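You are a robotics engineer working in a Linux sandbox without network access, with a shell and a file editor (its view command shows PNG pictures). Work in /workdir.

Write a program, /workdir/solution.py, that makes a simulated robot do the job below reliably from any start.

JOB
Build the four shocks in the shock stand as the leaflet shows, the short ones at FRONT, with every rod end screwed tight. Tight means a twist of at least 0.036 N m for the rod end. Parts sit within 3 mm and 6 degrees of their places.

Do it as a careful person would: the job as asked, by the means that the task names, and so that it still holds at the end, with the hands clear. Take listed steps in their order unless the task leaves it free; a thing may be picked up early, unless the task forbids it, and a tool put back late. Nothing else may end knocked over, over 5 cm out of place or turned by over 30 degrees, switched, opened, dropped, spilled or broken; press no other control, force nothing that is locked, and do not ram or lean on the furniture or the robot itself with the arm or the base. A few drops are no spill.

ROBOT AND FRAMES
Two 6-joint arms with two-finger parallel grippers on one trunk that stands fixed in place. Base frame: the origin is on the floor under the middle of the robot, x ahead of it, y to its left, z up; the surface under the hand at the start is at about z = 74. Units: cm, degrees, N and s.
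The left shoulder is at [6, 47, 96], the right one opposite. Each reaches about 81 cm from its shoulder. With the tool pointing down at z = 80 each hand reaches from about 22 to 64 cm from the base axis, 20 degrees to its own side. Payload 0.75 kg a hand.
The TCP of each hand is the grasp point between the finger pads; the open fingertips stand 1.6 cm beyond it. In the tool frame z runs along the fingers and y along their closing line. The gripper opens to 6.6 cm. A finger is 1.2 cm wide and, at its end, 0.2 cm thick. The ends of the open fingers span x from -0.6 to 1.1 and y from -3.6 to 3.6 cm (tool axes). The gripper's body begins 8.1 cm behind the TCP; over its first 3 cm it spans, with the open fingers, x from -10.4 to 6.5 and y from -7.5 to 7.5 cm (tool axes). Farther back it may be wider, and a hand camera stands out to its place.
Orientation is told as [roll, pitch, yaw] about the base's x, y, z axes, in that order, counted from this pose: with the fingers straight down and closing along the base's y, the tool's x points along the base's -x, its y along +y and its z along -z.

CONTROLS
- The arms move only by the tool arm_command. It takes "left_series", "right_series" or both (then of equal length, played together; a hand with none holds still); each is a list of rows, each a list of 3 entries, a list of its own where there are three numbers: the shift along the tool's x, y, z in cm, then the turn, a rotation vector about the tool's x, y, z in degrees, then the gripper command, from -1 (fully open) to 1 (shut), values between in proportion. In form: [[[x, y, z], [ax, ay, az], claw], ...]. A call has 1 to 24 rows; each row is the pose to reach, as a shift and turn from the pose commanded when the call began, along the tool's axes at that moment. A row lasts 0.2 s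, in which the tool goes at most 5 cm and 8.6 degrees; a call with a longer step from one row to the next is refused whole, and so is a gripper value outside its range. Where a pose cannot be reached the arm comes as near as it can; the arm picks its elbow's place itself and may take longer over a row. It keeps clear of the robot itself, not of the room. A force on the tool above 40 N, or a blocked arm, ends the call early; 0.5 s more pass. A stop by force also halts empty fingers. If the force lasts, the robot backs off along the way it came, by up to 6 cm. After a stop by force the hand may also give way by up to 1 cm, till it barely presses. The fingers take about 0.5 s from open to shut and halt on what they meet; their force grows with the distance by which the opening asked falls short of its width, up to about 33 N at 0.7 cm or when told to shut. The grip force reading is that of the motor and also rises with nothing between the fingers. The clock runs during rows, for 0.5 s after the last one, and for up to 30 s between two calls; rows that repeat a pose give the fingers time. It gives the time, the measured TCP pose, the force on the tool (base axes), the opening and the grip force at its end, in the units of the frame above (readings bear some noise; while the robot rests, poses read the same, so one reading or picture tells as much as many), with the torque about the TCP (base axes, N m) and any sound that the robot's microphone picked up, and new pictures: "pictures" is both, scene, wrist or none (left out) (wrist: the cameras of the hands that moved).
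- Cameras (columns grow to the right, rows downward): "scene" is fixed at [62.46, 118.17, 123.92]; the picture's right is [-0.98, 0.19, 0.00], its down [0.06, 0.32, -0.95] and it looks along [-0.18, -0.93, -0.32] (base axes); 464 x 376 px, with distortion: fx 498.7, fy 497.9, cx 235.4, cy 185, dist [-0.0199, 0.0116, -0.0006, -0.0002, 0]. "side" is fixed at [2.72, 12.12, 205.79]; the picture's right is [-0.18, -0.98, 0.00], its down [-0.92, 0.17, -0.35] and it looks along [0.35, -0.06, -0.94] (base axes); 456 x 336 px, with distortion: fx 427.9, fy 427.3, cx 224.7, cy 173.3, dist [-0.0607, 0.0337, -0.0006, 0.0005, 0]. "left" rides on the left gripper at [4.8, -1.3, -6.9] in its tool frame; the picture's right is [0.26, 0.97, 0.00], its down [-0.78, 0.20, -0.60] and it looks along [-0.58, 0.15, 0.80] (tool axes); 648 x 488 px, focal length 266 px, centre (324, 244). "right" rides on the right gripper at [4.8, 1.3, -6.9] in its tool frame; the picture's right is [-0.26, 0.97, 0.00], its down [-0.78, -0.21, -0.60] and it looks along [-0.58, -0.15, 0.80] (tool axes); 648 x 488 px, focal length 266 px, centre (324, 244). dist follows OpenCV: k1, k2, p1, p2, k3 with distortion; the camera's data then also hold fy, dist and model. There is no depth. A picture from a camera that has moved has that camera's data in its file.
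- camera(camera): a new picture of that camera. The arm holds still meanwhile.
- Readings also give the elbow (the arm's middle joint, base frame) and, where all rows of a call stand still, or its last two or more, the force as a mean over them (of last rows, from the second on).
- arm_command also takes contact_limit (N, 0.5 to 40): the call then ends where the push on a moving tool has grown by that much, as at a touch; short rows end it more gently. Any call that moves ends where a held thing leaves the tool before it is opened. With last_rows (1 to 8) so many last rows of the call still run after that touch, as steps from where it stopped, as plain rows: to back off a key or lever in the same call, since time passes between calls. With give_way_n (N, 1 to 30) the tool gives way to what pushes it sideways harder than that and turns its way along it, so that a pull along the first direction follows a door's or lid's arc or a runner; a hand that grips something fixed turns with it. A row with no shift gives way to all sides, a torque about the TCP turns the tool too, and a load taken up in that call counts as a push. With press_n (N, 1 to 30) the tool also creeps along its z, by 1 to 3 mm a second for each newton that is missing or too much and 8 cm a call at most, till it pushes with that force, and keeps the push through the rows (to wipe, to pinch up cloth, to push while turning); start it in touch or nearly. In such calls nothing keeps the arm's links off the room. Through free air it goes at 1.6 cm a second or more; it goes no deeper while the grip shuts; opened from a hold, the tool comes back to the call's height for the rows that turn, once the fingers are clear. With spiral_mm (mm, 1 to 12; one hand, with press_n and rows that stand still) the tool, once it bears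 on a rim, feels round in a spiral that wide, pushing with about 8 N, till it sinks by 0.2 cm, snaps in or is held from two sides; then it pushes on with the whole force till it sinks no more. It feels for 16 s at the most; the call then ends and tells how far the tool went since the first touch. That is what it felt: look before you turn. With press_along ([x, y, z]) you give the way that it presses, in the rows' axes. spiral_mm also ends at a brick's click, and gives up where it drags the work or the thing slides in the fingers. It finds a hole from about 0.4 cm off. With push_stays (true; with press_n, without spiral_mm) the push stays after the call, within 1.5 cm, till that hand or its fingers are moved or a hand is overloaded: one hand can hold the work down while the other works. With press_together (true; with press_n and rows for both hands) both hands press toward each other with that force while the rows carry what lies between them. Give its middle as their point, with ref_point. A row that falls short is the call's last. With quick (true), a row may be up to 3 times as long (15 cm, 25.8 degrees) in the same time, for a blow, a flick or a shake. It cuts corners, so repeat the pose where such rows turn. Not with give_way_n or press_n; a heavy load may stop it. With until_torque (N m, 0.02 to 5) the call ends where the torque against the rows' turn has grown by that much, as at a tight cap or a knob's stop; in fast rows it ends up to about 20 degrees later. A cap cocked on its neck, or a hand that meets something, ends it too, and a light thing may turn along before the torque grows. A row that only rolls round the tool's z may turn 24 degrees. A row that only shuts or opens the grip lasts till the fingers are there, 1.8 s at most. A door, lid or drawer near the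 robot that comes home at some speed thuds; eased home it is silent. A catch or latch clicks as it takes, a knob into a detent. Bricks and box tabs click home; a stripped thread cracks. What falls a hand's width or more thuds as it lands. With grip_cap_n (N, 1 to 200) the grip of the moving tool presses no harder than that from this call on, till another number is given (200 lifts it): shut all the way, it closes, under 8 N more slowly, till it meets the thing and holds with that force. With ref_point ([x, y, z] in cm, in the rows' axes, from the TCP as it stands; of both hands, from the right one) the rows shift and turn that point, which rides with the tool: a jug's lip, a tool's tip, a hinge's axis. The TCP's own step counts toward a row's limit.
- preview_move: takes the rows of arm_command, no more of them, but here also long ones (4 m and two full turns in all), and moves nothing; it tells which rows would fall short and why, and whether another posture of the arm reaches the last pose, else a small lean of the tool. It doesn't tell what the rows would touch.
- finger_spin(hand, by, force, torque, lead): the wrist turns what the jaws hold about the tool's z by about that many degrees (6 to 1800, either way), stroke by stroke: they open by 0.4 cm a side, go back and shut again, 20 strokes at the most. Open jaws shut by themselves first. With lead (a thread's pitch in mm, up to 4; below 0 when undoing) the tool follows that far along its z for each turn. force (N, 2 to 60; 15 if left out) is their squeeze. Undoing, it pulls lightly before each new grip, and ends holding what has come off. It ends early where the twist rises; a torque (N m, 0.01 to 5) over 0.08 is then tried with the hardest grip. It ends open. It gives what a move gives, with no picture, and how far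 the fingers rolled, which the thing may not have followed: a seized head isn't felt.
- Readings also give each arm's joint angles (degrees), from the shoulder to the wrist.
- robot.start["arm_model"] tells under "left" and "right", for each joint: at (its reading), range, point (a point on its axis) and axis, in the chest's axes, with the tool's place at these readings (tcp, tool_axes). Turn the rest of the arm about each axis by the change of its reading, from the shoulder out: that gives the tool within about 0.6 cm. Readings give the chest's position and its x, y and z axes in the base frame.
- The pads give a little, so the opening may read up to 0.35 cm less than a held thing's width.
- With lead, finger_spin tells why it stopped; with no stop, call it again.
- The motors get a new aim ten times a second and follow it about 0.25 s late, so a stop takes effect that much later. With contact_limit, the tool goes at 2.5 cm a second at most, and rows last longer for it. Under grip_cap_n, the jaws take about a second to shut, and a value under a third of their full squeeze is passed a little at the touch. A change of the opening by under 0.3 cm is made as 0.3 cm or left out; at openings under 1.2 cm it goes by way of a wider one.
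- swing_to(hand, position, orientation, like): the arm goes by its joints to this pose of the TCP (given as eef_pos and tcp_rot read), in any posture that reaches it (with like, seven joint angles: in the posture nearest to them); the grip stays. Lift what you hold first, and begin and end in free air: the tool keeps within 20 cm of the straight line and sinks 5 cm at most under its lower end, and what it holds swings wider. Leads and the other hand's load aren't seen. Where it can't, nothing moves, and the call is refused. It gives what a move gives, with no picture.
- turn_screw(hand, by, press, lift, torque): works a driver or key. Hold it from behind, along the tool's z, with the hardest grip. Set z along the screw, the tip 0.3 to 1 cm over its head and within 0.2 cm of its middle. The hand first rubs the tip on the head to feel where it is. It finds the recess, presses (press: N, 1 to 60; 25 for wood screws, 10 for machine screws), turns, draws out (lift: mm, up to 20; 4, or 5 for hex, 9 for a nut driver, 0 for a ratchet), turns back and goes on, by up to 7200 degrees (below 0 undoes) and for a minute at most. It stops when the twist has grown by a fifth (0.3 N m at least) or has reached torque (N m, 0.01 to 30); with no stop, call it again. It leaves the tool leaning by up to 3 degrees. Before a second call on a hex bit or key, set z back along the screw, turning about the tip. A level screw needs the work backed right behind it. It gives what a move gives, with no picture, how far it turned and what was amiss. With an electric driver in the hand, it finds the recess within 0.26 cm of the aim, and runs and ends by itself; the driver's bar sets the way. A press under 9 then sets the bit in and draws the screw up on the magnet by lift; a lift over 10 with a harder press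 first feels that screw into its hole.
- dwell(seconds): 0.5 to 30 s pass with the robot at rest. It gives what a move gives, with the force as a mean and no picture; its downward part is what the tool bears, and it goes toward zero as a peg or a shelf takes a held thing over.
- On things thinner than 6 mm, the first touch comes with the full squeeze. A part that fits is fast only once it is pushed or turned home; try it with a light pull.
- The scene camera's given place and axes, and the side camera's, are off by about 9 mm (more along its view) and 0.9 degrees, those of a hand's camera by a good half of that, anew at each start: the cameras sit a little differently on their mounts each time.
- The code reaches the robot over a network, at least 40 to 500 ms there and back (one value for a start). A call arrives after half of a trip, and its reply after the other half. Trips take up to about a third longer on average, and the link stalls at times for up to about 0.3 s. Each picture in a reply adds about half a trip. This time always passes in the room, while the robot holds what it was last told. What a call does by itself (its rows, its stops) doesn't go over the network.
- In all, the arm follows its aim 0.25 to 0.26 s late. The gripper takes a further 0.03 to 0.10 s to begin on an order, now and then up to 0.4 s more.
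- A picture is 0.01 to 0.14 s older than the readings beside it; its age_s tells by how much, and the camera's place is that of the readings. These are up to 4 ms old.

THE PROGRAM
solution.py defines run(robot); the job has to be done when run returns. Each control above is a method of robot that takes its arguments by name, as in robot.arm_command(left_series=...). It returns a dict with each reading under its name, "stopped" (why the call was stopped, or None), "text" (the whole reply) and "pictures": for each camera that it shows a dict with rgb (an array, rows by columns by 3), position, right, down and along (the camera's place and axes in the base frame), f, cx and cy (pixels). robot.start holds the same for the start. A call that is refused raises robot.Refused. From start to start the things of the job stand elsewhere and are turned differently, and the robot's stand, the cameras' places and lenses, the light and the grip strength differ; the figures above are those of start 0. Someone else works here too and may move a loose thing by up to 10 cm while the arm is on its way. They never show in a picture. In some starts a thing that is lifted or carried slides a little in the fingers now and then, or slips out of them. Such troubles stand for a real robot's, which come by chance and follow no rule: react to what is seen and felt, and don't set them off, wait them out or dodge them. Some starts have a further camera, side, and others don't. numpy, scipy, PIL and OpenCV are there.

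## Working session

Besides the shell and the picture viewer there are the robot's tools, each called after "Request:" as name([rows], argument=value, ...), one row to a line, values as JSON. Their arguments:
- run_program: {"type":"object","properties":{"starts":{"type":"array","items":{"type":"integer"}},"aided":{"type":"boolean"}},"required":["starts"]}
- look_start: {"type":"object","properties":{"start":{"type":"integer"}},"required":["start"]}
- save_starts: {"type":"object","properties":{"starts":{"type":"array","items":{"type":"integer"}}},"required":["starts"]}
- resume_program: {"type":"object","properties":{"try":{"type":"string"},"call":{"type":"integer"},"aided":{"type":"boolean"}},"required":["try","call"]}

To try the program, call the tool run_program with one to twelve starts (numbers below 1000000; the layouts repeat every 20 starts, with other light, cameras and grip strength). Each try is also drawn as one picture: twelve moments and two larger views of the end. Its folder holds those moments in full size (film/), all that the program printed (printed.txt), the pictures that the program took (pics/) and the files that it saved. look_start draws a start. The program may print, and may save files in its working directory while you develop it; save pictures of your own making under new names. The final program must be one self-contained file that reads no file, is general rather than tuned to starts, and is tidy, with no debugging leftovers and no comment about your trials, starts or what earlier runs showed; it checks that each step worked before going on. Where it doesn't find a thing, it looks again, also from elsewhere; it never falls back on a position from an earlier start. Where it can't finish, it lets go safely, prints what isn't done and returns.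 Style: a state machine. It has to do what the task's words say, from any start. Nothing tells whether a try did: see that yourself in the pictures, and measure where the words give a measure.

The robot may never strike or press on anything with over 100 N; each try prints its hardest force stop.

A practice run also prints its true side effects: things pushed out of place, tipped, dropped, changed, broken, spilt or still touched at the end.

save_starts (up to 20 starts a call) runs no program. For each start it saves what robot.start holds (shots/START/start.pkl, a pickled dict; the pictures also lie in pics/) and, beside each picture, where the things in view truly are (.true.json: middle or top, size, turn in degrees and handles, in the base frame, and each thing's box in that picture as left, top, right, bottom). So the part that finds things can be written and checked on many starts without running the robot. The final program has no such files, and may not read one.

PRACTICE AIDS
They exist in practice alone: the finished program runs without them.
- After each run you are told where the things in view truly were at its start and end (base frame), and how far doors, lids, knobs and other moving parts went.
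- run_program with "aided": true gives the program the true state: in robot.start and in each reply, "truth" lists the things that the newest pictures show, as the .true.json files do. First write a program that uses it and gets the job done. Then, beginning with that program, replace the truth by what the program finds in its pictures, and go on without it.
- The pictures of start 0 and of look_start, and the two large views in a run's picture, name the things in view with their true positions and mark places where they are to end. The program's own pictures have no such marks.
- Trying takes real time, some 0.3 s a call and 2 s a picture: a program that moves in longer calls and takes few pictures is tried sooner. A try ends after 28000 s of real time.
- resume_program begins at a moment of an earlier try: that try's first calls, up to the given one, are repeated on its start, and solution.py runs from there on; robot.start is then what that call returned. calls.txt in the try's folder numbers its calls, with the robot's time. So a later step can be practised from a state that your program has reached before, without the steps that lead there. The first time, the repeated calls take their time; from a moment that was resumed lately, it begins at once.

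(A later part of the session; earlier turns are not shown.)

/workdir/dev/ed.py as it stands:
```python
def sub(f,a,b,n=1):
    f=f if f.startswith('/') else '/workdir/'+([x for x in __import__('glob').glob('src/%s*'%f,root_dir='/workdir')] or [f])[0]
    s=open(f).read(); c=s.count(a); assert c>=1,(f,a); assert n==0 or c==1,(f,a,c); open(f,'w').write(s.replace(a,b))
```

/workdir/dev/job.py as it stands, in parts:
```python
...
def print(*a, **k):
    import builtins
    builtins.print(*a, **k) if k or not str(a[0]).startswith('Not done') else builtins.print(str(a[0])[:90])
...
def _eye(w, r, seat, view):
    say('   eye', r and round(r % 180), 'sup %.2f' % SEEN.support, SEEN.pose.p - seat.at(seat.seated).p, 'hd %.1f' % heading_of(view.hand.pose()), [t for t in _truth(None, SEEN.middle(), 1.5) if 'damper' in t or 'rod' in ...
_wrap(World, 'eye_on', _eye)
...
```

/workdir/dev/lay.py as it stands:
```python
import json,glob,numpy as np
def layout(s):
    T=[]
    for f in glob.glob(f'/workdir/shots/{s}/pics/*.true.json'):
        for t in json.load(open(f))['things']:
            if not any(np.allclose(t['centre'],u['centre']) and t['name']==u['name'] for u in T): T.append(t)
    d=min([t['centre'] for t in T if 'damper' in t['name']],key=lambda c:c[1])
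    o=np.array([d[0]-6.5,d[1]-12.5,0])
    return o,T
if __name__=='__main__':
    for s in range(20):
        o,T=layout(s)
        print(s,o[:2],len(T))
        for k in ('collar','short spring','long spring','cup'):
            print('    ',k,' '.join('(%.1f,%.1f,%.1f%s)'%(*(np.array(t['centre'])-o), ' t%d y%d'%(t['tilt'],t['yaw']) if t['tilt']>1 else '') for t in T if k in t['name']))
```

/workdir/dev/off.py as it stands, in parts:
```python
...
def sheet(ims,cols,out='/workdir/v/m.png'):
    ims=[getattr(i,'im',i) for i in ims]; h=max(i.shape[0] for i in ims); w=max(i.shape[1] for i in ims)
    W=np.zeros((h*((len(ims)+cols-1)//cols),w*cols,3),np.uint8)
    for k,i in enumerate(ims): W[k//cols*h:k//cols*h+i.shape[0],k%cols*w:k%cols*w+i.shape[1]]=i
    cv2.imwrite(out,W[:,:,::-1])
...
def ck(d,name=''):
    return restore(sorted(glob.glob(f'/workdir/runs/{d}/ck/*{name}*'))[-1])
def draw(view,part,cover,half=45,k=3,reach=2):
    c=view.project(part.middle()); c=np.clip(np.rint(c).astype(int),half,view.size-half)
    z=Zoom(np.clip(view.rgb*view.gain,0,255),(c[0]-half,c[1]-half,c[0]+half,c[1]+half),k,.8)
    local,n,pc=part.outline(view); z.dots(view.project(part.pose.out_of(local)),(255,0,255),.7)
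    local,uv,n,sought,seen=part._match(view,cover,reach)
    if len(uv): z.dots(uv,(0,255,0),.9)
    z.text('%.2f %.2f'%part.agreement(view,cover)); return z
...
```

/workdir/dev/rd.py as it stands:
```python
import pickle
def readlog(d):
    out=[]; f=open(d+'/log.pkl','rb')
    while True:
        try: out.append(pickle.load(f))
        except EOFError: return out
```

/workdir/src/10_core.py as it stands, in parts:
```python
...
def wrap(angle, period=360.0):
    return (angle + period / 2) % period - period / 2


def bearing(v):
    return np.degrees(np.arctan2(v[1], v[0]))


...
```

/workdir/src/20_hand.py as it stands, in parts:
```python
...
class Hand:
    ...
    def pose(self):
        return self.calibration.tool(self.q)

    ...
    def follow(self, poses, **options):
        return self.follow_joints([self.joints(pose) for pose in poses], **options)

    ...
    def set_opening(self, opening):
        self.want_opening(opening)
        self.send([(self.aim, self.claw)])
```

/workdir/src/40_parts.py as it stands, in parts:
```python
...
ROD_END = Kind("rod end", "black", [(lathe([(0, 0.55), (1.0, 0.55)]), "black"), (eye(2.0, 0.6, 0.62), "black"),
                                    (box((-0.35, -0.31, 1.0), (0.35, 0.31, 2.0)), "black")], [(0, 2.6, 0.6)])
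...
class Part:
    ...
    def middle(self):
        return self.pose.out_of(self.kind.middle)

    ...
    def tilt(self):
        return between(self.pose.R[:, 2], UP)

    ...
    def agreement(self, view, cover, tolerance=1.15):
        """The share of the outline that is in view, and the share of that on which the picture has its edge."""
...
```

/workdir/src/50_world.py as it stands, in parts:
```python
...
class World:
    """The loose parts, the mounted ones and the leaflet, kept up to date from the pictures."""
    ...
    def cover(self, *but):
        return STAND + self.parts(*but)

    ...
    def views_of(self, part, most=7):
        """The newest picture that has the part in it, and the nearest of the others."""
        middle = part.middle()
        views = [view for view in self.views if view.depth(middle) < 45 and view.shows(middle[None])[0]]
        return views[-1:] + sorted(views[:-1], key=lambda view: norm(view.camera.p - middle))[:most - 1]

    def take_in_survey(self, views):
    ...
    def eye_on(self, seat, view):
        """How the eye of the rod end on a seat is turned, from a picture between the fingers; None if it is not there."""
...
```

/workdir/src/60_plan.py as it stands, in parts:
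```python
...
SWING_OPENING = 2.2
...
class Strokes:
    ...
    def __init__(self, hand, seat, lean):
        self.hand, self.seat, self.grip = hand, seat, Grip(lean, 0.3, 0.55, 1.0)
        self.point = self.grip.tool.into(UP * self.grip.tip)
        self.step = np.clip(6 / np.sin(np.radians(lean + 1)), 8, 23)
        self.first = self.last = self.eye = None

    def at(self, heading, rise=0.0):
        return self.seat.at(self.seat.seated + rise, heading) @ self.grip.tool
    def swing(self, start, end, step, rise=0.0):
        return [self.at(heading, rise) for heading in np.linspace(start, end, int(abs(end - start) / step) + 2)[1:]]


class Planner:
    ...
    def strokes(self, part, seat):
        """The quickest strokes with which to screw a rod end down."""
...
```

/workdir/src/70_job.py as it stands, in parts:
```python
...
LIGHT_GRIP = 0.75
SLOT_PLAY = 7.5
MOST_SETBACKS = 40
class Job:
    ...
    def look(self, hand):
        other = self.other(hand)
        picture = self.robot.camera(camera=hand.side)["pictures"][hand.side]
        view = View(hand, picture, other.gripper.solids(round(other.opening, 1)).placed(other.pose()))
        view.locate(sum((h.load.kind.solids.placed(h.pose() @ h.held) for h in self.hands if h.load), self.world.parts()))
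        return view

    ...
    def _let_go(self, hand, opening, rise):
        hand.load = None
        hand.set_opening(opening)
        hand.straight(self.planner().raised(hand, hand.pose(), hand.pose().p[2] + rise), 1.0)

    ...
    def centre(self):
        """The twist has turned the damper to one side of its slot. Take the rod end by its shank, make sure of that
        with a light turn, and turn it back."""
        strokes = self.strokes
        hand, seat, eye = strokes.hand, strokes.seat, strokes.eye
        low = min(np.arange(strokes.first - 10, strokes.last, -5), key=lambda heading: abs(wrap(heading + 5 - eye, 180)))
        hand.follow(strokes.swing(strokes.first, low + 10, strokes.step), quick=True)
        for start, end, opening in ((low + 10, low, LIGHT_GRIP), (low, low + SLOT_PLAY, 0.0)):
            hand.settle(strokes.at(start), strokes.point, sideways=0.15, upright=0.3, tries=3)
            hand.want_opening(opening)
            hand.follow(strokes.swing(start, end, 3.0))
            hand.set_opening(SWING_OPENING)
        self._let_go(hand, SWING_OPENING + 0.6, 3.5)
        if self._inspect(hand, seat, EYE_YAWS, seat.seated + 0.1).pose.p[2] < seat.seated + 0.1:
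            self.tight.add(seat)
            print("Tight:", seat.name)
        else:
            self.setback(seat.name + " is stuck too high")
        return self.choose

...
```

```bash
cd /workdir && ls runs | tail -20; grep -n -A22 "== centre" runs/021_start77/log.txt | cut -c1-220 | sed -n 1,70p
```

```text
017_start0
017_start19
017_start3
017_start5
018_start42
018_start43
018_start55
018_start59
019_start61
019_start64
019_start66
019_start67
020_start68
020_start69
020_start71
020_start72
021_start73
021_start74
021_start76
021_start77
708:[460 891] == centre
709-[461 893]    move r 2 to [-0.23 -2.2  89.25] miss [-0.06 -0.11 -0.16] dq [-0.03 -0.09  0.47 -0.03 -0.22 -0.37] F [0.9, 1.2, -0.9] T [-0.02, 0.04, 0.07] op 2.18 0.1 
710-[461 893]    settled r [-0.06 -0.12 -0.16] [-0.13  0.1   0.34]
711-[462 895]    move r 4 to [-0.19 -2.17 89.25] miss [-0.13 -0.12 -0.12] dq [-0.04  0.07  0.11  0.14  0.35 -0.59] F [-2.7, -3.4, -0.8] T [0.01, 0.1, 0.1] op 1.11 16.3 
712-[463 896]    opening r 2.2 -> 2.23 0.1 
713-[463 896]    settled r [ 0.01 -0.11 -0.14] [-0.27  0.07  0.4 ]
714-[464 898]    move r 3 to [-0.22 -2.19 89.25] miss [-0.1  -0.1  -0.09] dq [-0.03 -0.07  0.3   0.08  0.04 -0.53] F [-8.2, -7.6, -1.1] T [0.09, -0.16, 0.01] op 1.09 25.0 
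715-[465 899]    opening r 2.2 -> 2.18 0.1 
716-[466 900]    opening r 2.8000000000000003 -> 2.79 0.0 
717-[467 902]    move r 4 to [-0.35 -2.37 92.69] miss [-0.2  -0.12 -0.41] dq [ 0.02  0.15  0.52  0.1   0.03 -0.36] F [-4.6, -5.4, -3.2] T [0.01, -0.11, -0.03] op 2.79 0.0 
718-[468 902]    look r True 116 0.58 [-0.    0.01 -0.    0.01  0.01 -0.01]
719-[468 902] TIGHT 1 [-0.01 -0.09 -0.01] sup 0.90
720-[469 902]    TRUE ['[ 0.   7.2 81.2] y-94.0 t0', '[ 0.   2.3 81.2] y-91.0 t0', '[ 0.1 -7.3 82. ] y-90.0 t0', '[-0.1 -2.5 82. ] y-89.0 t0']
721-[469 902] == choose
722-[469 902] ROUTE right rod end [-11.51 -23.02  76.2 ] -> [0.  2.4] the rod end of shock 2 cost 0.6 lean 10 cpu 0.2
723-[469 902] == approach
724-[472 910]    move r 25 to [-11.64 -23.42  85.28] miss [ 0.29 -0.03  0.24] dq [-0.27 -0.11 -0.45 -0.09  0.29 -0.05] F [2.8, 0.9, 0.9] T [-0.09, 0.09, 0.0] op 2.18 0.0 
725-[473 910]    look r True 50 0.76 [-0.01  0.01 -0.    0.01  0.02  0.01]
726-[473 910]    examine True rod end [-11.51 -23.02  76.2 ] yaw 86 tilt 0.0 [1.  0.9] []
727-[473 910] == pick
728-[474 913]    move r 7 to [-11.5  -22.83  78.74] miss [ 0.06 -0.01  0.08] dq [-0.08 -0.07 -0.16 -0.1   0.27 -0.11] F [-3.2, -2.4, 1.0] T [0.01, -0.08, 0.01] op 2.18 0.1 
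729-[474 913]    settled r [ 0.06 -0.01  0.08] [-0.01  0.02  0.15]
730-[475 914]    move r 1 to [-11.5  -22.84  77.83] miss [-0.06  0.05  0.03] dq [ 0.03 -0.03 -0.01  0.24  0.17 -0.16] F [0.6, -1.0, -0.5] T [0.03, 0.09, 0.01] op 2.18 0.0 
--
900:[593 1108] == centre
901-[594 1109]    move r 1 to [-0.1   2.6  87.77] miss [ 0.13  0.   -0.52] dq [-0.08  0.71 -0.36 -0.05 -0.16 -0.53] F [0.1, -0.7, -2.1] T [0.03, -0.07, 0.0] op 2.16 0.0 
902-[595 1111]    move r 1 to [-0.1   2.6  87.77] miss [ 0.04  0.03 -0.35] dq [-0.02  0.34  0.03  0.05 -0.31 -0.12] F [2.1, 1.3, -0.3] T [-0.08, 0.02, -0.01] op 2.16 0.0 
903-[596 1112]    move r 1 to [-0.1   2.6  87.77] miss [ 0.14  0.14 -0.32] dq [ 0.01  0.38 -0.11 -0.03 -0.61 -0.08] F [10.0, 9.5, -0.3] T [-0.01, 0.1, 0.02] op 2.16 0.0 
904-[597 1113]    move r 1 to [-0.1   2.6  87.77] miss [-0.02  0.07 -0.24] dq [ 0.02 -0.05  0.58  0.13 -0.75 -0.05] F [0.9, 1.3, -0.3] T [-0.03, -0.02, 0.0] op 2.16 0.1 
905-[597 1113]    settled r [-0.02  0.08 -0.24] [0.29 0.25 0.02]
906-[598 1116]    move r 4 to [-0.07  2.61 87.77] miss [ 0.04  0.09 -0.13] dq [ 0.    0.17 -0.06  0.1  -0.27 -0.68] F [-4.1, -3.1, -0.5] T [-0.01, -0.09, 0.11] op 1.11 16.9 
907-[599 1117]    opening r 2.2 -> 2.21 0.2 
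908-[600 1118]    move r 1 to [-0.07  2.61 87.77] miss [0.06 0.08 0.17] dq [-0.02  0.11 -0.52  0.08  0.26 -0.26] F [-4.6, -4.3, -1.0] T [-0.1, 0.05, -0.08] op 2.21 0.0 
909-[600 1118]    settled r [0.07 0.09 0.17] [ 0.17 -0.03  0.25]
910-[601 1120]    move r 3 to [-0.1   2.6  87.77] miss [0.14 0.21 0.14] dq [-0.03  0.49 -1.19  0.22  0.44 -0.04] F [-2.5, -2.7, 2.4] T [0.02, 0.1, -0.09] op 1.05 25.0 
911-[602 1121]    opening r 2.2 -> 2.14 0.0 
912-[603 1122]    opening r 2.8000000000000003 -> 2.75 0.0 
913-[604 1124]    move r 4 to [ 0.03  2.78 90.94] miss [ 0.15  0.19 -0.03] dq [ 0.03  0.32 -0.55 -0.02 -0.22 -0.19] F [3.0, 3.1, 0.6] T [0.02, -0.1, -0.03] op 2.75 0.1 
914-[605 1124]    look r True 93 0.67 [-0.01 -0.    0.   -0.01  0.01 -0.  ]
915-[605 1124] TIGHT 2 [ 0.03 -0.07 -0.03] sup 0.77
916-[606 1124]    TRUE ['[ 0.   7.2 81.2] y-94.0 t0', '[ 0.   2.4 81.2] y-84.0 t0', '[ 0.1 -7.3 82. ] y-90.0 t0', '[-0.1 -2.4 82. ] y-89.0 t0']
917-[606 1124] == choose
918-[606 1124] ROUTE right rod end [-11.51 -18.54  76.2 ] -> [0.  7.2] the rod end of shock 1 cost 1.2 lean 20 cpu 0.1
919-[606 1124] == approach
920-[609 1133]    move r 27 to [-11.49 -19.7   85.21] miss [-0.02  0.05  0.18] dq [-0.02 -0.25 -0.06  0.11  0.31 -0.14] F [-1.1, 0.1, 0.3] T [-0.01, 0.03, 0.06] op 2.14 0.1 
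921-[610 1133]    look r True 32 0.91 [-0.01  0.    0.01  0.01  0.01  0.01]
922-[610 1133]    examine True rod end [-11.52 -18.5   76.2 ] yaw 91 tilt 0.0 [1.   0.71] []
--
1019:[677 1299] == centre
1020-[678 1302]    move r 10 to [ 0.19 -7.43 89.25] miss [-0.04  0.02 -0.22] dq [ 0.09  0.25 -0.   -0.13 -0.03 -0.17] F [2.0, 1.9, -0.6] T [0.12, 0.0, 0.01] op 2.23 0.1 
1021-[678 1302]    settled r [-0.04  0.01 -0.22] [-0.23  0.09  0.3 ]
1022-[679 1304]    move r 4 to [ 0.15 -7.46 89.25] miss [-0.04 -0.   -0.25] dq [ 0.08  0.29 -0.01 -0.13  0.01 -0.27] F [0.3, -0.5, 0.4] T [0.12, -0.09, 0.07] op 1.11 14.7 
1023-[680 1305]    opening r 2.2 -> 2.23 0.1 
1024-[680 1305]    settled r [ 0.02  0.06 -0.23] [-0.11 -0.1   0.41]
1025-[681 1307]    move r 3 to [ 0.18 -7.44 89.25] miss [-0.06 -0.03 -0.23] dq [ 0.08  0.17  0.16 -0.16 -0.1  -0.27] F [-1.6, -1.1, 0.0] T [0.19, -0.11, 0.0] op 1.09 25.3 
1026-[682 1308]    opening r 2.2 -> 2.18 0.2 
1027-[683 1309]    opening r 2.8000000000000003 -> 2.79 0.0 
1028-[684 1311]    move r 4 to [ 0.18 -7.43 92.54] miss [-0.13 -0.09 -0.31] dq [ 0.03  0.03  0.55 -0.04 -0.27 -0.19] F [2.8, 2.8, 0.3] T [0.0, 0.07, 0.02] op 2.79 0.1 
1029-[685 1311]    look r True 115 0.84 [ 0.    0.   -0.   -0.    0.02 -0.02]
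1030-[687 1318]    move r 20 to [ -3.54 -10.67  99.86] miss [-0.02  0.05  0.19] dq [ 0.08 -0.28  0.14 -0.04 -0.32  0.13] F [0.8, 0.5, 0.7] T [0.02, -0.04, 0.01] op 6.59 0.1 
1031-[688 1318]    look r True 111 0.75 [-0.01 -0.    0.    0.01  0.02  0.02]
1032-[688 1318] TIGHT 3 [-0.04 -0.03 -0.18] sup 0.91
1033-[689 1318]    TRUE ['[ 0.   7.2 81.2] y-94.0 t0', '[ 0.   2.4 81.2] y-84.0 t0', '[-0.1 -7.3 82. ] y-89.0 t0', '[-0.1 -2.5 82. ] y-89.0 t0']
1034-[689 1318] == choose
1035-[689 1318] ROUTE right rod end [-6.7  -8.11 75.5 ] -> [-12.  -4.] None cost 20.3 lean 110 cpu 1.7
1036-[689 1318] == approach
1037-[690 1323]    move r 6 to [ -8.04 -10.11  84.07] miss [0.08 0.08 0.26] dq [-0.04 -0.28 -0.09  0.23  0.04 -0.47] F [0.6, -1.0, 0.6] T [0.03, 0.04, 0.04] op 2.69 0.2 
1038-[691 1323]    look r True 58 0.60 [-0.    0.01  0.    0.01  0.01  0.01]
1039-[691 1323]    examine True rod end [-6.67 -8.1  75.5 ] yaw 54 tilt 90.0 [1.   0.99] []
1040-[691 1323] == pick
```

```bash
cd /workdir && grep -h -A14 "== tighten" runs/021_start77/log.txt | grep -E "eye|tighten" | cut -c1-200 | head -40; for r in runs/02[01]_*; do echo $r; grep "TRUE" $r/log.txt | tail -1 | cut -c1-200; done
```

```text
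[452 876] == tighten
[453 876]    eye 153 sup 0.88 [ 0.06  0.   -0.02] hd -195.7 ['long damper [ 0.  -2.4 82. ] y-97.0 t0']
[457 884]    eye 134 sup 0.90 [ 0.06 -0.05 -0.02] hd -195.6 ['long damper [ 0.  -2.4 82. ] y-96.0 t0']
[586 1095] == tighten
[587 1095]    eye 129 sup 0.90 [ 0.07 -0.09 -0.1 ] hd -227.0 ['short damper [ 0.   2.4 81.2] y-96.0 t0']
[590 1102]    eye 114 sup 0.89 [ 0.09 -0.1   0.02] hd -227.3 ['short damper [ 0.   2.4 81.2] y-97.0 t0']
[669 1274] == tighten
[670 1274]    eye 155 sup 0.89 [ 0.09 -0.02  0.02] hd -199.3 ['long damper [ 0.  -7.2 82. ] y-97.0 t0']
[674 1291]    eye 128 sup 0.86 [ 0.04 -0.03 -0.09] hd -199.7 ['long damper [ 0.  -7.2 82. ] y-97.0 t0']
[677 1299]    eye 126 sup 0.88 [ 0.08 -0.06 -0.01] hd -199.3 ['long damper [ 0.  -7.2 82. ] y-97.0 t0']
[763 1511] == tighten
[765 1513]    eye 121 sup 0.88 [-0.01  0.01 -0.19] hd -5.8 ['short damper [ 0.   7.2 81.2] y-96.0 t0']
[769 1522]    eye 50 sup 0.89 [-0.03 -0.01 -0.14] hd -5.8 ['short damper [ 0.   7.2 81.2] y-96.0 t0']
runs/020_start68
[263 584]    loose ['rod end [-15.63 -10.76  74.6 ] t90 y-167 s0.8', 'long damper [15.44 11.33 74.93] t93 y44 s0.5', 'rod end [ -2.88 -10.51  75.5 ] t90 y-1 s0.5', 'short damper [-6.58 14.34 76.08] t9
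runs/020_start69
[307 660]    loose ['collar [-15.61  33.07  75.  ] t25 y88 s2.6', 'rod end [-15.9   -3.73  74.6 ] t90 y-144 s0.7', 'long damper [17.25 24.06 74.93] t93 y-83 s0.5', 'rod end [17.65  1.91 74.6 ] t90 y11
runs/020_start71
[314 690]    loose ['short damper [-5.55 16.8  76.04] t91 y140 s1.2'] TRUE ['short damper [-5.6 16.7 76. ] y51.0 t93']
runs/020_start72
[324 784]    loose ['cup [ 6.11 31.66 75.07] t57 y-89 s0.4'] TRUE ['short damper [-18.4  -9.7  75.2] y-130.0 t91']
runs/021_start73
[751 1671]    TRUE ['[ 0.   7.2 81.2] y-90.0 t0', '[ 0.1  2.4 81.2] y-89.0 t0', '[ 0.  -7.2 82. ] y-90.0 t0', '[ 0.  -2.5 82. ] y-90.0 t0']
runs/021_start74
[676 1326]    loose ['rod end [-7.49 -4.26 75.5 ] t90 y-136 s1.8'] TRUE ['long spring [-0.1 -2.4 82.9] y-53.0 t180']
runs/021_start76
[263 706]    loose ['cup [-15.87  33.64  74.86] t39 y22 s0.6', 'rod end [-15.61   9.61  74.6 ] t90 y31 s0.5'] TRUE []
runs/021_start77
[784 1544]    TRUE ['[ 0.1  7.3 81.2] y-89.0 t0', '[ 0.   2.4 81.2] y-84.0 t0', '[-0.1 -7.3 82. ] y-89.0 t0', '[-0.1 -2.4 82. ] y-89.0 t0']
```

```bash
cd /workdir && for r in runs/019_* runs/021_*; do echo $r; awk '/== /{st=$4} (st=="centre"||st=="tighten") && /move/ {n=NF; for(i=1;i<=NF;i++) if($i=="op"){ if($(i+1)<1.5) printf "%s:%s/%s ", substr(st,1,1), $(i+1), $(i+2)} } END{print ""}' $r/log.txt; done; sed -n '880,900p' runs/021_start77/log.txt | cut -c1-200
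```

```text
runs/019_start61
t:1.1/23.3 t:1.1/22.7 c:1.07/23.0 t:1.04/22.8 c:1.05/23.3 t:1.18/23.2 c:1.1/22.8 
runs/019_start64
t:1.25/33.0 t:1.17/33.1 t:1.21/32.5 t:1.21/32.8 t:1.17/33.2 t:1.17/32.9 t:1.17/33.0 t:1.17/32.3 t:1.17/32.6 t:1.17/33.2 t:1.17/33.5 t:1.17/33.2 t:1.17/33.3 t:1.17/33.0 t:1.17/32.7 t:1.09/32.7 t:1.05/33.1 c:1.09/33.2 t:1.05/33.2 t:1.05/32.7 t:1.05/32.7 t:1.09/33.1 c:1.05/32.7 t:1.05/33.1 c:1.05/32.9 t:1.01/33.1 t:1.05/32.7 c:1.05/33.3 
runs/019_start66
t:1.04/33.0 c:1.09/32.9 t:1.05/32.5 c:1.07/33.5 t:1.04/32.8 t:1.09/32.8 t:1.09/33.1 c:1.04/33.3 
runs/019_start67
t:1.05/33.0 t:1.04/32.8 t:1.05/33.0 c:1.06/32.7 t:1.04/32.8 t:1.04/33.2 c:1.04/32.3 t:1.05/33.0 t:1.05/33.2 c:1.06/33.2 t:1.08/33.0 c:1.06/33.0 
runs/021_start73
t:1.04/24.3 t:1.09/24.4 t:1.09/24.2 c:1.12/14.1 c:1.06/24.4 t:1.06/23.1 t:1.04/23.9 c:1.12/16.1 c:1.09/24.1 t:1.04/24.3 t:1.12/23.7 c:1.12/15.1 c:1.09/23.7 t:1.2/23.9 t:1.09/24.0 t:1.12/24.1 t:1.06/24.7 t:1.23/24.0 t:1.04/23.6 t:1.26/24.4 t:1.04/24.3 t:1.26/23.5 t:1.04/24.4 t:1.23/24.0 t:1.04/23.7 t:1.26/24.1 t:1.04/24.8 t:1.26/23.3 t:1.04/23.9 t:1.12/23.7 t:1.12/24.0 t:1.09/24.4 t:1.09/24.1 t:1.06/23.5 t:1.06/24.2 t:1.04/23.4 t:1.04/23.8 t:1.04/24.5 t:1.04/24.0 c:1.12/15.4 c:1.09/23.7 
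runs/021_start74
t:1.06/33.3 t:1.06/32.8 t:1.06/33.0 c:1.1/20.5 c:1.09/33.0 t:1.06/32.7 c:1.1/19.8 c:1.09/32.4 t:1.04/33.0 t:1.06/32.9 c:1.1/20.3 c:1.09/33.0 
runs/021_start76

runs/021_start77
t:1.07/25.1 t:1.09/25.2 c:1.11/16.3 c:1.09/25.0 t:1.07/25.2 t:1.07/25.2 c:1.11/16.9 c:1.05/25.0 t:1.05/25.1 t:1.13/24.7 c:1.11/14.7 c:1.09/25.3 t:1.05/24.8 t:1.05/25.3 c:1.07/13.0 c:1.05/24.9 
[572 1023]    move r 21 to [-0.15  2.56 91.27] miss [ 0.03  0.04 -0.74] dq [-0.04  0.78 -0.08  0.11 -0.28  0.1 ] F [10.9, 11.2, 0.4] T [0.01, 0.08, 0.06] op 2.18 0.1 
[573 1025]    move r 4 to [-0.15  2.56 87.77] miss [-0.02 -0.01 -0.47] dq [-0.03  0.46  0.03  0.11 -0.15 -0.05] F [8.9, 8.8, -0.8] T [-0.02, -0.01, -0.03] op 2.18 0.1 
[586 1095]    move r 306 to [-0.15  2.56 87.79] miss [ 0.02 -0.03 -0.07] dq [-0.04  0.19 -0.22  0.03  0.19 -0.28] F [1.8, 1.4, -0.4] T [-0.05, 0.11, -0.01] op 2.25 0.0 
[586 1095] STROKES right span 170 step 23 real 223
[586 1095] == tighten
[586 1095]    settled r [ 0.01 -0.03 -0.06] [-0.08  0.12  0.25]
[587 1095]    look r True 75 0.57 [ 0.01 -0.    0.   -0.    0.   -0.  ]
[587 1095]    eye 129 sup 0.90 [ 0.07 -0.09 -0.1 ] hd -227.0 ['short damper [ 0.   2.4 81.2] y-96.0 t0']
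[588 1100] stopped: stopped in row 9 (right hand): the torque grew by the amount asked; the commanded pose is now the measured one
[588 1100]    move r 23 to [ 0.18  2.26 87.77] miss [-0.22  0.45 -0.07] dq [  -2.35   -3.54    6.83    8.16   -6.97 -124.52] F [4.7, 5.2, 1.2] T [-0.19, -0.01, 0.02] op 1.07 25.2 
[589 1102]    move r 3 to [-0.15  2.56 87.77] miss [-0.03 -0.08  0.04] dq [-0.05  0.48 -0.99  0.06  1.13  0.04] F [-10.6, -10.2, -2.1] T [0.02, -0.11, -0.06] op 2.16 0.1 
[589 1102]    settled r [-0.05 -0.09  0.04] [-0.4   0.47  0.  ]
[590 1102]    look r True 67 0.52 [ 0.03 -0.    0.    0.   -0.03 -0.02]
[590 1102]    eye 114 sup 0.89 [ 0.09 -0.1   0.02] hd -227.3 ['short damper [ 0.   2.4 81.2] y-97.0 t0']
[591 1106] stopped: stopped in row 10 (right hand): the torque grew by the amount asked; the commanded pose is now the measured one
[591 1106]    move r 23 to [ 0.18  2.26 87.77] miss [-0.34  0.31  0.03] dq [  -2.21   -3.69    6.88    7.73   -6.48 -121.26] F [-11.0, -11.6, -0.2] T [0.13, -0.03, -0.03] op 1.07 25.2 
[592 1108]    move r 3 to [-0.15  2.56 87.77] miss [ 0.15  0.1  -0.16] dq [-0.02  0.7  -1.03 -0.07  0.34 -0.14] F [2.1, 2.1, 0.5] T [-0.04, 0.1, -0.04] op 2.16 0.1 
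[592 1108]    settled r [ 0.16  0.1  -0.16] [-0.04 -0.06  0.16]
[593 1108]    look r True 66 0.52 [ 0.01  0.    0.   -0.   -0.01 -0.01]
[593 1108]    eye 112 sup 0.85 [ 0.1  -0.08  0.01] hd -227.1 ['short damper [ 0.   2.4 81.2] y-96.0 t0']
[593 1108] == centre
```

```bash
cd /workdir && for r in runs/021_*; do echo $r; grep -E "   eye |== centre" $r/log.txt | awk '{ if($3=="==") printf "| "; else {y=""; for(i=1;i<=NF;i++) if($i ~ /^y-?[0-9]/) y=$i; printf "%s(%s) ", $4, y} } END{print ""}'; done; cat dev/t_eye.py; cat dev/off.py
```

```text
runs/021_start73
150(y-90.0) 125(y-85.0) 110(y-97.0) 111(y-96.0) | 144(y-97.0) 130(y-97.0) 128(y-97.0) | 143(y-97.0) 127(y-97.0) 127(y-97.0) | 47(y-94.0) 7(y-96.0) 88(y-97.0) 172(y-95.0) 63(y-97.0) 154(y-96.0) 51(y-97.0) 140(y-93.0) 50(y-97.0) 139(y-96.0) 52(y-97.0) 143(y-96.0) 58(y-97.0) 146(y-97.0) 59(y-95.0) 148(y-92.0) 51(y-97.0) 175(y-97.0) 55(y-96.0) 111(y-97.0) 48(y-97.0) 110(y-97.0) 47(y-97.0) 109(y-97.0) 45(y-97.0) 104(y-97.0) 107(y-96.0) | 
runs/021_start74
143(y-97.0) 138(y-97.0) 126(y-97.0) 121(y-97.0) | 106(y-97.0) 102(y-95.0) | 131(y-96.0) 129(y-97.0) 129(y-96.0) | 
runs/021_start76

runs/021_start77
153(y-97.0) 134(y-96.0) 132(y-97.0) | 129(y-96.0) 114(y-97.0) 112(y-96.0) | 155(y-97.0) 128(y-97.0) 126(y-97.0) | 121(y-96.0) 50(y-96.0) 51(y-97.0) | 
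exec(open('/workdir/dev/off.py').read())
d=sys.argv[1]; fs=sorted(glob.glob(f'/workdir/runs/{d}/ck/*_eye.pkl'))[int(sys.argv[2]):int(sys.argv[3])]
ims=[]
for f in fs:
    part,views,cover=restore(f); v=views[-1]
    c=np.rint(v.project(part.pose.out_of(UP*1.5))).astype(int); half=60
    c=np.clip(c,half,v.size-half)
    z=Zoom(np.clip(v.rgb*v.gain,0,255),(c[0]-half,c[1]-half,c[0]+half,c[1]+half),2,.5); z.text(os.path.basename(f)[:4]+' hd%.0f'%heading_of(v.hand.calibration.tool(v.q))); ims.append(z)
sheet(ims,6)
import sys,glob,pickle,time,os; sys.path.insert(0,'/workdir/dev')
from rd import readlog
exec(''.join(open(f).read() for f in sorted(glob.glob('/workdir/src/[0-9]*.py'))))
np.set_printoptions(precision=2,suppress=True,linewidth=200)
class Rb: pass
def start_of(s):
    rb=Rb(); rb.start=pickle.load(open(f'/workdir/shots/{s%20}/start.pkl','rb')); return rb
def loadviews(d):
    out=[]; f=open(d+'/views.pkl','rb')
    while True:
        try: out.append(pickle.load(f))
        except EOFError: return out
def img(d,n,side): return cv2.imread('%s/p/%04d_%s.png'%(d,n,side))[:,:,::-1].copy()
def proj(cam,P):
    X=cam.into(P); return X[...,:2]/np.maximum(X[...,2:],.3)*265.9+[323.5,243.5]
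class Zoom:
    def __init__(s,im,box,k,gamma=.6):
        s.b,s.k=np.array(box),k
        z=cv2.resize(im[box[1]:box[3],box[0]:box[2]].astype(np.uint8),None,fx=k,fy=k,interpolation=cv2.INTER_CUBIC); s.im=np.ascontiguousarray((255*(z/255.)**gamma).astype(np.uint8))
    def xy(s,uv): return np.rint(np.clip(((np.asarray(uv)+.5-s.b[:2])*s.k-.5)*8,-1e6,1e6)).astype(np.int32)
    def dots(s,uv,c=(0,255,0),r=1):
        for p in s.xy(uv).reshape(-1,2): cv2.circle(s.im,tuple(map(int,p)),int(r*8),c,-1,cv2.LINE_AA,3)
    def hull(s,uv,c=(0,255,0)): cv2.polylines(s.im,[cv2.convexHull(s.xy(uv))],True,c,1,cv2.LINE_AA,3)
    def line(s,uv,c=(0,255,0),closed=False): cv2.polylines(s.im,[s.xy(uv)],closed,c,1,cv2.LINE_AA,3)
    def text(s,t): cv2.putText(s.im,t,(3,12),0,.42,(255,255,0),1,cv2.LINE_AA)
def sheet(ims,cols,out='/workdir/v/m.png'):
    ims=[getattr(i,'im',i) for i in ims]; h=max(i.shape[0] for i in ims); w=max(i.shape[1] for i in ims)
    W=np.zeros((h*((len(ims)+cols-1)//cols),w*cols,3),np.uint8)
    for k,i in enumerate(ims): W[k//cols*h:k//cols*h+i.shape[0],k%cols*w:k%cols*w+i.shape[1]]=i
    cv2.imwrite(out,W[:,:,::-1])
exec(open('/workdir/dev/log.py').read())
from lay import layout
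def ck(d,name=''):
    return restore(sorted(glob.glob(f'/workdir/runs/{d}/ck/*{name}*'))[-1])
def draw(view,part,cover,half=45,k=3,reach=2):
    c=view.project(part.middle()); c=np.clip(np.rint(c).astype(int),half,view.size-half)
    z=Zoom(np.clip(view.rgb*view.gain,0,255),(c[0]-half,c[1]-half,c[0]+half,c[1]+half),k,.8)
    local,n,pc=part.outline(view); z.dots(view.project(part.pose.out_of(local)),(255,0,255),.7)
    local,uv,n,sought,seen=part._match(view,cover,reach)
    if len(uv): z.dots(uv,(0,255,0),.9)
    z.text('%.2f %.2f'%part.agreement(view,cover)); return z
def truth_part(s,name,i):
    o,T=layout(s%20); t=[t for t in T if name in t['name']][i]; kind=[k for k in KINDS if k.name in t['name']][0]
    R=rot_z(t['yaw']+(90 if t['tilt']>80 else 0))@rot_y(t['tilt']); return Part(kind,Pose(np.array(t['centre'])-o-R@kind.middle,R))
```

```bash
cd /workdir && cat dev/ed.py && python3 - <<'E'
exec(open('dev/ed.py').read())
sub('70','''        with a light turn, and turn it back."""''','''        with a light turn, turn it back, and see that its eye has followed by as much."""''')
sub('70','''        hand.follow(strokes.swing(strokes.first, low + 10, strokes.step), quick=True)
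''','''        hand.follow(strokes.swing(strokes.first, low + 10, strokes.step), quick=True)
        eyes = []
''')
sub('70','''            hand.set_opening(SWING_OPENING)
        self._let_go(hand, SWING_OPENING + 0.6, 3.5)
        if self._inspect''','''            hand.set_opening(SWING_OPENING)
            eyes.append(self.world.eye_on(seat, self.look(hand)))
        strokes.centrings += 1
        if strokes.centrings < 3 and None not in eyes and abs(wrap(eyes[1] - eyes[0] - SLOT_PLAY, 180)) > 4:
            hand.follow(strokes.swing(low + SLOT_PLAY, strokes.first, strokes.step), quick=True)
            return self.tighten
        self._let_go(hand, SWING_OPENING + 0.6, 3.5)
        if self._inspect''')
sub('60','''        self.first = self.last = self.eye = None
''','''        self.first = self.last = self.eye = None
        self.centrings = 0
''')
sub('70','SLOT_PLAY = 7.5','SLOT_PLAY = 7.0')
E
cat dev/t_find.py; ls runs | head -60 | tr '\n' ' '
```

```text
def sub(f,a,b,n=1):
    f=f if f.startswith('/') else '/workdir/'+([x for x in __import__('glob').glob('src/%s*'%f,root_dir='/workdir')] or [f])[0]
    s=open(f).read(); c=s.count(a); assert c>=1,(f,a); assert n==0 or c==1,(f,a,c); open(f,'w').write(s.replace(a,b))
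exec(open('/workdir/dev/off.py').read())
def report(W,s,verbose=True):
    o,T=layout(s%20); used=set(); out=[]
    for t in T:
        if 'damper' in t['name']: continue
        c=np.array(t['centre'])-o
        m=[p for p in W.loose if p.kind.name in t['name'] and norm(p.middle()-c)<1.5]
        if not m: out.append('MISS %s %s t%d'%(t['name'],c,t['tilt'])); continue
        p=m[0]; used.add(id(p)); e=p.middle()-c; E.append(np.r_[KINDS.index(p.kind),e])
        if norm(e)>.25 or abs(p.tilt()-t['tilt'])>4: out.append('OFF %s %s e %s tilt %.0f/%.0f sup %.1f'%(t['name'],c,e,p.tilt(),t['tilt'],p.support))
    for p in W.loose:
        if id(p) not in used and p.kind not in DAMPERS and not (p.kind is ROD_END and p.tilt()<1 and abs(p.middle()[0]+11.5)<.1): out.append('extra %s %s t%.0f y%.0f sup %.1f'%(p.kind.name,p.middle(),p.tilt(),bearing(p.pose.R[:,0]),p.support))
    print(s); [print('    ',x) for x in out]
E=[]; ims=[]
if __name__=='__main__':
  for d in sorted(glob.glob('/workdir/runs/010_*')):
    s=int(d.split('start')[1])
    if len(sys.argv)>1 and str(s) not in sys.argv[1:]: continue
    L,R,views=ck(os.path.basename(d)); W=World(); t0=time.time()
    W.take_in_survey([v for v in views if v.located])
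    v=W.views[2]; z=Zoom(np.clip(v.rgb*v.gain,0,255),(0,0,648,488),.72,.8); c=W.leaflet.corners[0]; z.line(v.project(c[[0,1,3,2]]),closed=True); z.text(str(s)); ims.append(z)
    print([(p.kind.name[:2],round(p.support,1),round(p.tilt(),1)) for p in W.loose if p.kind in DAMPERS], c[:2,:2].ravel())
    print('%.1f s'%(time.time()-t0),end=' '); report(W,s)
  E=np.array(E); sheet(ims,4)
  for k in range(2,6): print(KINDS[k].name,E[E[:,0]==k,1:].mean(0),E[E[:,0]==k,1:].std(0))
002_start0 003_start0 003_start4 004_start0 004_start10 004_start12 004_start5 005_start0 005_start10 005_start3 006_start3 007_start3 008_start3 009_start3 010_start21 010_start22 010_start23 010_start24 010_start26 010_start29 010_start30 010_start34 010_start35 010_start37 010_start38 010_start39 011_start0 011_start2 012_start0 012_start10 012_start2 012_start5 013_start0 013_start10 013_start2 013_start5 014_start0 015_start0 016_start0 017_start0 017_start19 017_start3 017_start5 018_start42 018_start43 018_start55 018_start59 019_start61 019_start64 019_start66 019_start67 020_start68 020_start69 020_start71 020_start72 021_start73 021_start74 021_start76 021_start77 
```

```bash
cd /workdir && time python3 dev/t_find.py 2>&1 | cut -c1-200
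```

```text
[('lo', np.float64(6.6), np.float64(0.2)), ('sh', np.float64(4.4), np.float64(0.1)), ('lo', np.float64(1.8), np.float64(0.6)), ('sh', np.float64(1.2), np.float64(0.4))] [ 13.3  -21.88  18.11  23.87]
6.6 s 21
     MISS long spring [-17.8 -37.4  77.8] t0
     extra rod end [-13.33 -26.05  76.2 ] t0 y56 sup 1.4
[('lo', np.float64(5.9), np.float64(0.1)), ('lo', np.float64(2.0), np.float64(0.2)), ('sh', np.float64(2.9), np.float64(0.2)), ('sh', np.float64(1.1), np.float64(0.7))] [ 17.1 -11.   17.1  36. ]
7.4 s 22
     extra rod end [-11.33 -25.55  76.2 ] t0 y-10 sup 0.9
[('lo', np.float64(6.5), np.float64(0.1)), ('sh', np.float64(3.3), np.float64(0.2)), ('lo', np.float64(0.9), np.float64(0.2)), ('sh', np.float64(1.0), np.float64(0.4))] [ 15.11 -30.83  19.92  14.92]
6.0 s 23
     MISS spring collar [-18.9  38.   74.4] t0
     extra rod end [-12.62 -15.62  76.2 ] t0 y87 sup 4.0
[('lo', np.float64(6.1), np.float64(0.1)), ('sh', np.float64(4.4), np.float64(0.1)), ('lo', np.float64(1.8), np.float64(0.4)), ('sh', np.float64(1.6), np.float64(0.5))] [ 14.84 -17.82  21.53  29.71]
9.0 s 24
[('lo', np.float64(6.4), np.float64(0.1)), ('sh', np.float64(3.8), np.float64(0.1)), ('lo', np.float64(0.9), np.float64(0.6)), ('sh', np.float64(0.9), np.float64(0.7))] [ 20.97 -24.98  19.33  21.99]
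6.3 s 26
     MISS spring collar [-17.7  37.9  74.4] t0
     extra rod end [ -9.82 -24.57  76.2 ] t0 y41 sup 1.7
[('lo', np.float64(5.9), np.float64(0.2)), ('sh', np.float64(4.2), np.float64(0.3)), ('lo', np.float64(1.8), np.float64(0.2)), ('sh', np.float64(1.2), np.float64(0.5))] [ 19.73 -10.99  18.09  35.98]
6.5 s 29
     extra rod end [-12.92 -23.64  76.2 ] t0 y-12 sup 2.8
[('lo', np.float64(5.0), np.float64(0.1)), ('sh', np.float64(4.4), np.float64(0.1)), ('lo', np.float64(2.3), np.float64(0.1)), ('sh', np.float64(1.1), np.float64(0.3))] [ 17.15 -12.99  18.79  33.98]
7.0 s 30
     MISS spring collar [-20.1  31.8  74.4] t0
     extra rod end [-12.11 -14.84  76.2 ] t0 y-61 sup 4.6
[('lo', np.float64(7.7), np.float64(0.2)), ('sh', np.float64(4.8), np.float64(0.2)), ('lo', np.float64(1.9), np.float64(0.4)), ('sh', np.float64(1.8), np.float64(0.6))] [ 18.35 -34.    18.35  13.  ]
9.1 s 34
     extra rod end [-10.43 -22.35  76.2 ] t0 y17 sup 2.1
     extra cup [ -2.22 -20.08  75.35] t0 y2 sup 0.5
[('lo', np.float64(7.5), np.float64(0.3)), ('sh', np.float64(4.7), np.float64(0.1)), ('lo', np.float64(2.1), np.float64(0.4)), ('sh', np.float64(1.3), np.float64(0.6))] [ 16.59 -23.97  19.05  22.97]
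8.5 s 35
     OFF long spring [-12.6 -31.4  78.7] e [ 0.12 -0.98 -0.9 ] tilt 0/0 sup 0.6
     extra rod end [-13.12 -16.93  76.2 ] t0 y45 sup 4.8
[('lo', np.float64(6.5), np.float64(0.3)), ('sh', np.float64(4.9), np.float64(0.0)), ('lo', np.float64(2.0), np.float64(0.2)), ('sh', np.float64(1.1), np.float64(0.6))] [ 19.61 -31.61  12.25  14.82]
6.6 s 37
     MISS long spring [  1.9 -35.6  77.8] t0
     extra rod end [-11.63 -11.63  76.2 ] t0 y-17 sup 5.3
     extra rod end [ -9.92 -27.95  76.2 ] t0 y40 sup 1.5
[('lo', np.float64(6.8), np.float64(0.1)), ('sh', np.float64(4.1), np.float64(0.7)), ('lo', np.float64(2.1), np.float64(0.2)), ('sh', np.float64(1.3), np.float64(0.4))] [ 17.51 -15.98  19.97  30.96]
6.9 s 38
     extra rod end [-11.74 -16.62  76.2 ] t0 y27 sup 2.8
     extra rod end [ 6.19 10.4  75.5 ] t90 y89 sup 0.8
[('lo', np.float64(7.1), np.float64(0.3)), ('sh', np.float64(4.9), np.float64(0.2)), ('lo', np.float64(1.2), np.float64(0.3)), ('sh', np.float64(1.3), np.float64(0.7))] [ 22.94 -32.68  16.26  14.85]
8.5 s 39
     extra rod end [-9.93 -9.24 76.2 ] t0 y94 sup 5.6
     extra rod end [ -9.93 -16.52  76.2 ] t0 y-31 sup 4.5
     extra rod end [-11.41 -28.31  75.5 ] t90 y103 sup 1.2
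collar [-0.02  0.06  0.01] [0.03 0.04 0.03]
short spring [-0.01 -0.02  0.  ] [0.03 0.02 0.02]
long spring [ 0.03 -0.1  -0.02] [0.06 0.19 0.19]
cup [-0.03  0.02  0.05] [0.01 0.02 0.01]
real	1m32.216s
user	1m28.110s
sys	0m3.386s
```

```bash
cd /workdir && cat > dev/t_re.py <<'E'
exec(open('/workdir/dev/off.py').read())
ims=[]
for s in sys.argv[1:]:
    L,R,views=ck('010_start'+s); W=World(); W.take_in_survey([v for v in views if v.located])
    for p in W.loose:
        if p.kind is ROD_END:
            print(s,p.middle(),'t%.0f sup %.1f'%(p.tilt(),p.support))
            if p.tilt()>5:
                for v in W.views_of(p)[:4]: ims.append(draw(v,p,W.cover(p),30,4))
sheet(ims,4)
E
python3 dev/t_re.py 38 39
```

```text
38 [-11.53 -14.03  76.2 ] t0 sup 3.6
38 [-11.74 -16.62  76.2 ] t0 sup 2.8
38 [-11.51 -23.03  76.2 ] t0 sup 1.1
38 [-11.52 -27.55  76.2 ] t0 sup 1.0
38 [ 6.19 10.4  75.5 ] t90 sup 0.8
39 [-9.93 -9.24 76.2 ] t0 sup 5.6
39 [ -9.93 -16.52  76.2 ] t0 sup 4.5
39 [-11.54 -23.05  76.2 ] t0 sup 3.4
39 [-11.41 -28.31  75.5 ] t90 sup 1.2
```

View /workdir/v/m.png

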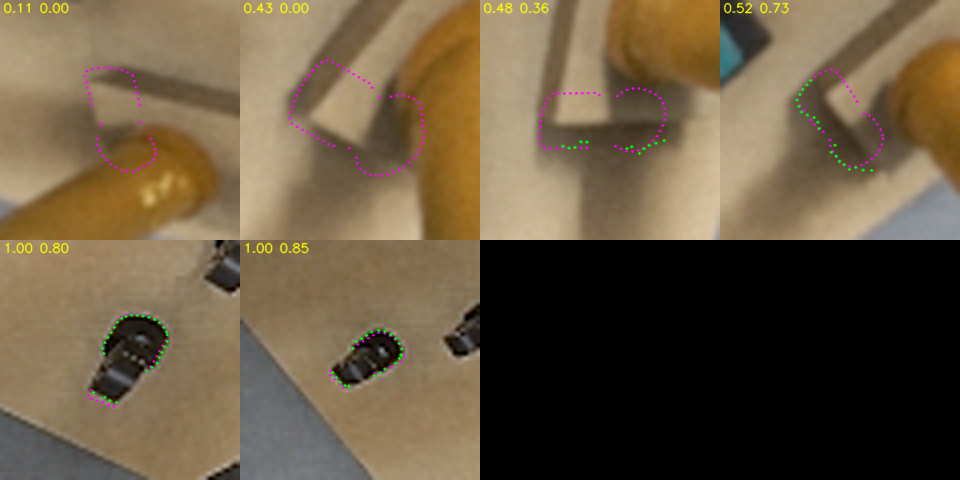

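```bash
cd /workdir && cat > /tmp/t.py <<'E'
exec(open('/workdir/dev/off.py').read())
L,R,views=ck('010_start39'); W=World()
f=World._bears_out
def g(w,part,view,cover):
    r=f(w,part,view,cover)
    if part.kind is ROD_END and part.middle()[1]<-26 and abs(part.middle()[0]+11.5)<2: print(W.views.index(view),r,part.middle(),'t%.0f y%.0f'%(part.tilt(),bearing(part.pose.R[:,0])),'sup %.2f'%part.support,np.array([part.agreement(v,cover) for v in w.views_of(part)]).ravel())
    return r
World._bears_out=g
W.take_in_survey([v for v in views if v.located])
E
python3 /tmp/t.py; cat dev/t_app.py
```

```text
0 True [-11.56 -27.57  76.2 ] t0 y-7 sup 0.96 [1.   0.68 1.   0.7 ]
0 True [-11.55 -27.58  76.2 ] t0 y48 sup 1.03 [1.   0.7  1.   0.72]
0 True [-11.51 -27.91  75.5 ] t90 y97 sup 0.55 [1.   0.52 1.   0.67]
0 True [-11.5  -28.12  75.5 ] t90 y-173 sup 0.73 [1.   0.65 1.   0.66]
0 True [-11.41 -28.31  75.5 ] t90 y103 sup 1.20 [1.   0.8  1.   0.85]
0 True [-11.49 -28.31  75.5 ] t90 y6 sup 0.61 [1.   0.62 1.   0.61]
0 True [-11.52 -27.95  75.5 ] t90 y110 sup 0.62 [1.   0.52 1.   0.72]
0 True [-11.5  -28.12  75.5 ] t90 y-173 sup 0.72 [1.   0.65 1.   0.66]
# replay approach (take_in + examine) from logged checkpoints
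exec(open('/workdir/dev/off.py').read())
ims=[]; want=sys.argv[1]
for a in sys.argv[2:]:
    d,lo,hi=(a.split(':')+['0','9999'])[:3]
    ch=sorted(glob.glob(f'/workdir/runs/{d}/ck/*choose_*'))
    for f in sorted(glob.glob(f'/workdir/runs/{d}/ck/*examine*')):
        n=int(f[-16:-12])
        if not int(lo)<=n<=int(hi): continue
        KEEP.clear(); FILES.clear()
        old,views,cover=restore(f); v=views[0]
        if want not in old.kind.name: continue
        job,O=restore([c for c in ch if int(c[-16:-12])<n][-1]); w=job.world; t0=time.time(); n0=len(w.loose)
        part=min((p for p in w.loose if p.kind is old.kind),key=lambda p:norm(p.middle()-old.middle())); t1=part.tilt()
        w.take_in(v,part); ok=part in w.loose and w.examine(part,v); e=norm(part.middle()-old.middle())
        if e>.15 or not ok or len(w.loose)!=n0 or part.tilt()>10:
            print(d[-2:],n,ok,part.kind.name,'tilt %.0f->%.0f (log %.0f) moved %.2f'%(t1,part.tilt(),old.tilt(),e),np.array(part.agreement(v,w.cover(part))),n0,len(w.loose),'%.1fs'%(time.time()-t0))
            z=draw(v,part,w.cover(part),45,2); cv2.putText(z.im,'%s %d'%(d[-2:],n),(3,175),0,.4,(255,255,0),1); ims.append(z)
if ims: sheet(ims[:48],8)
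```

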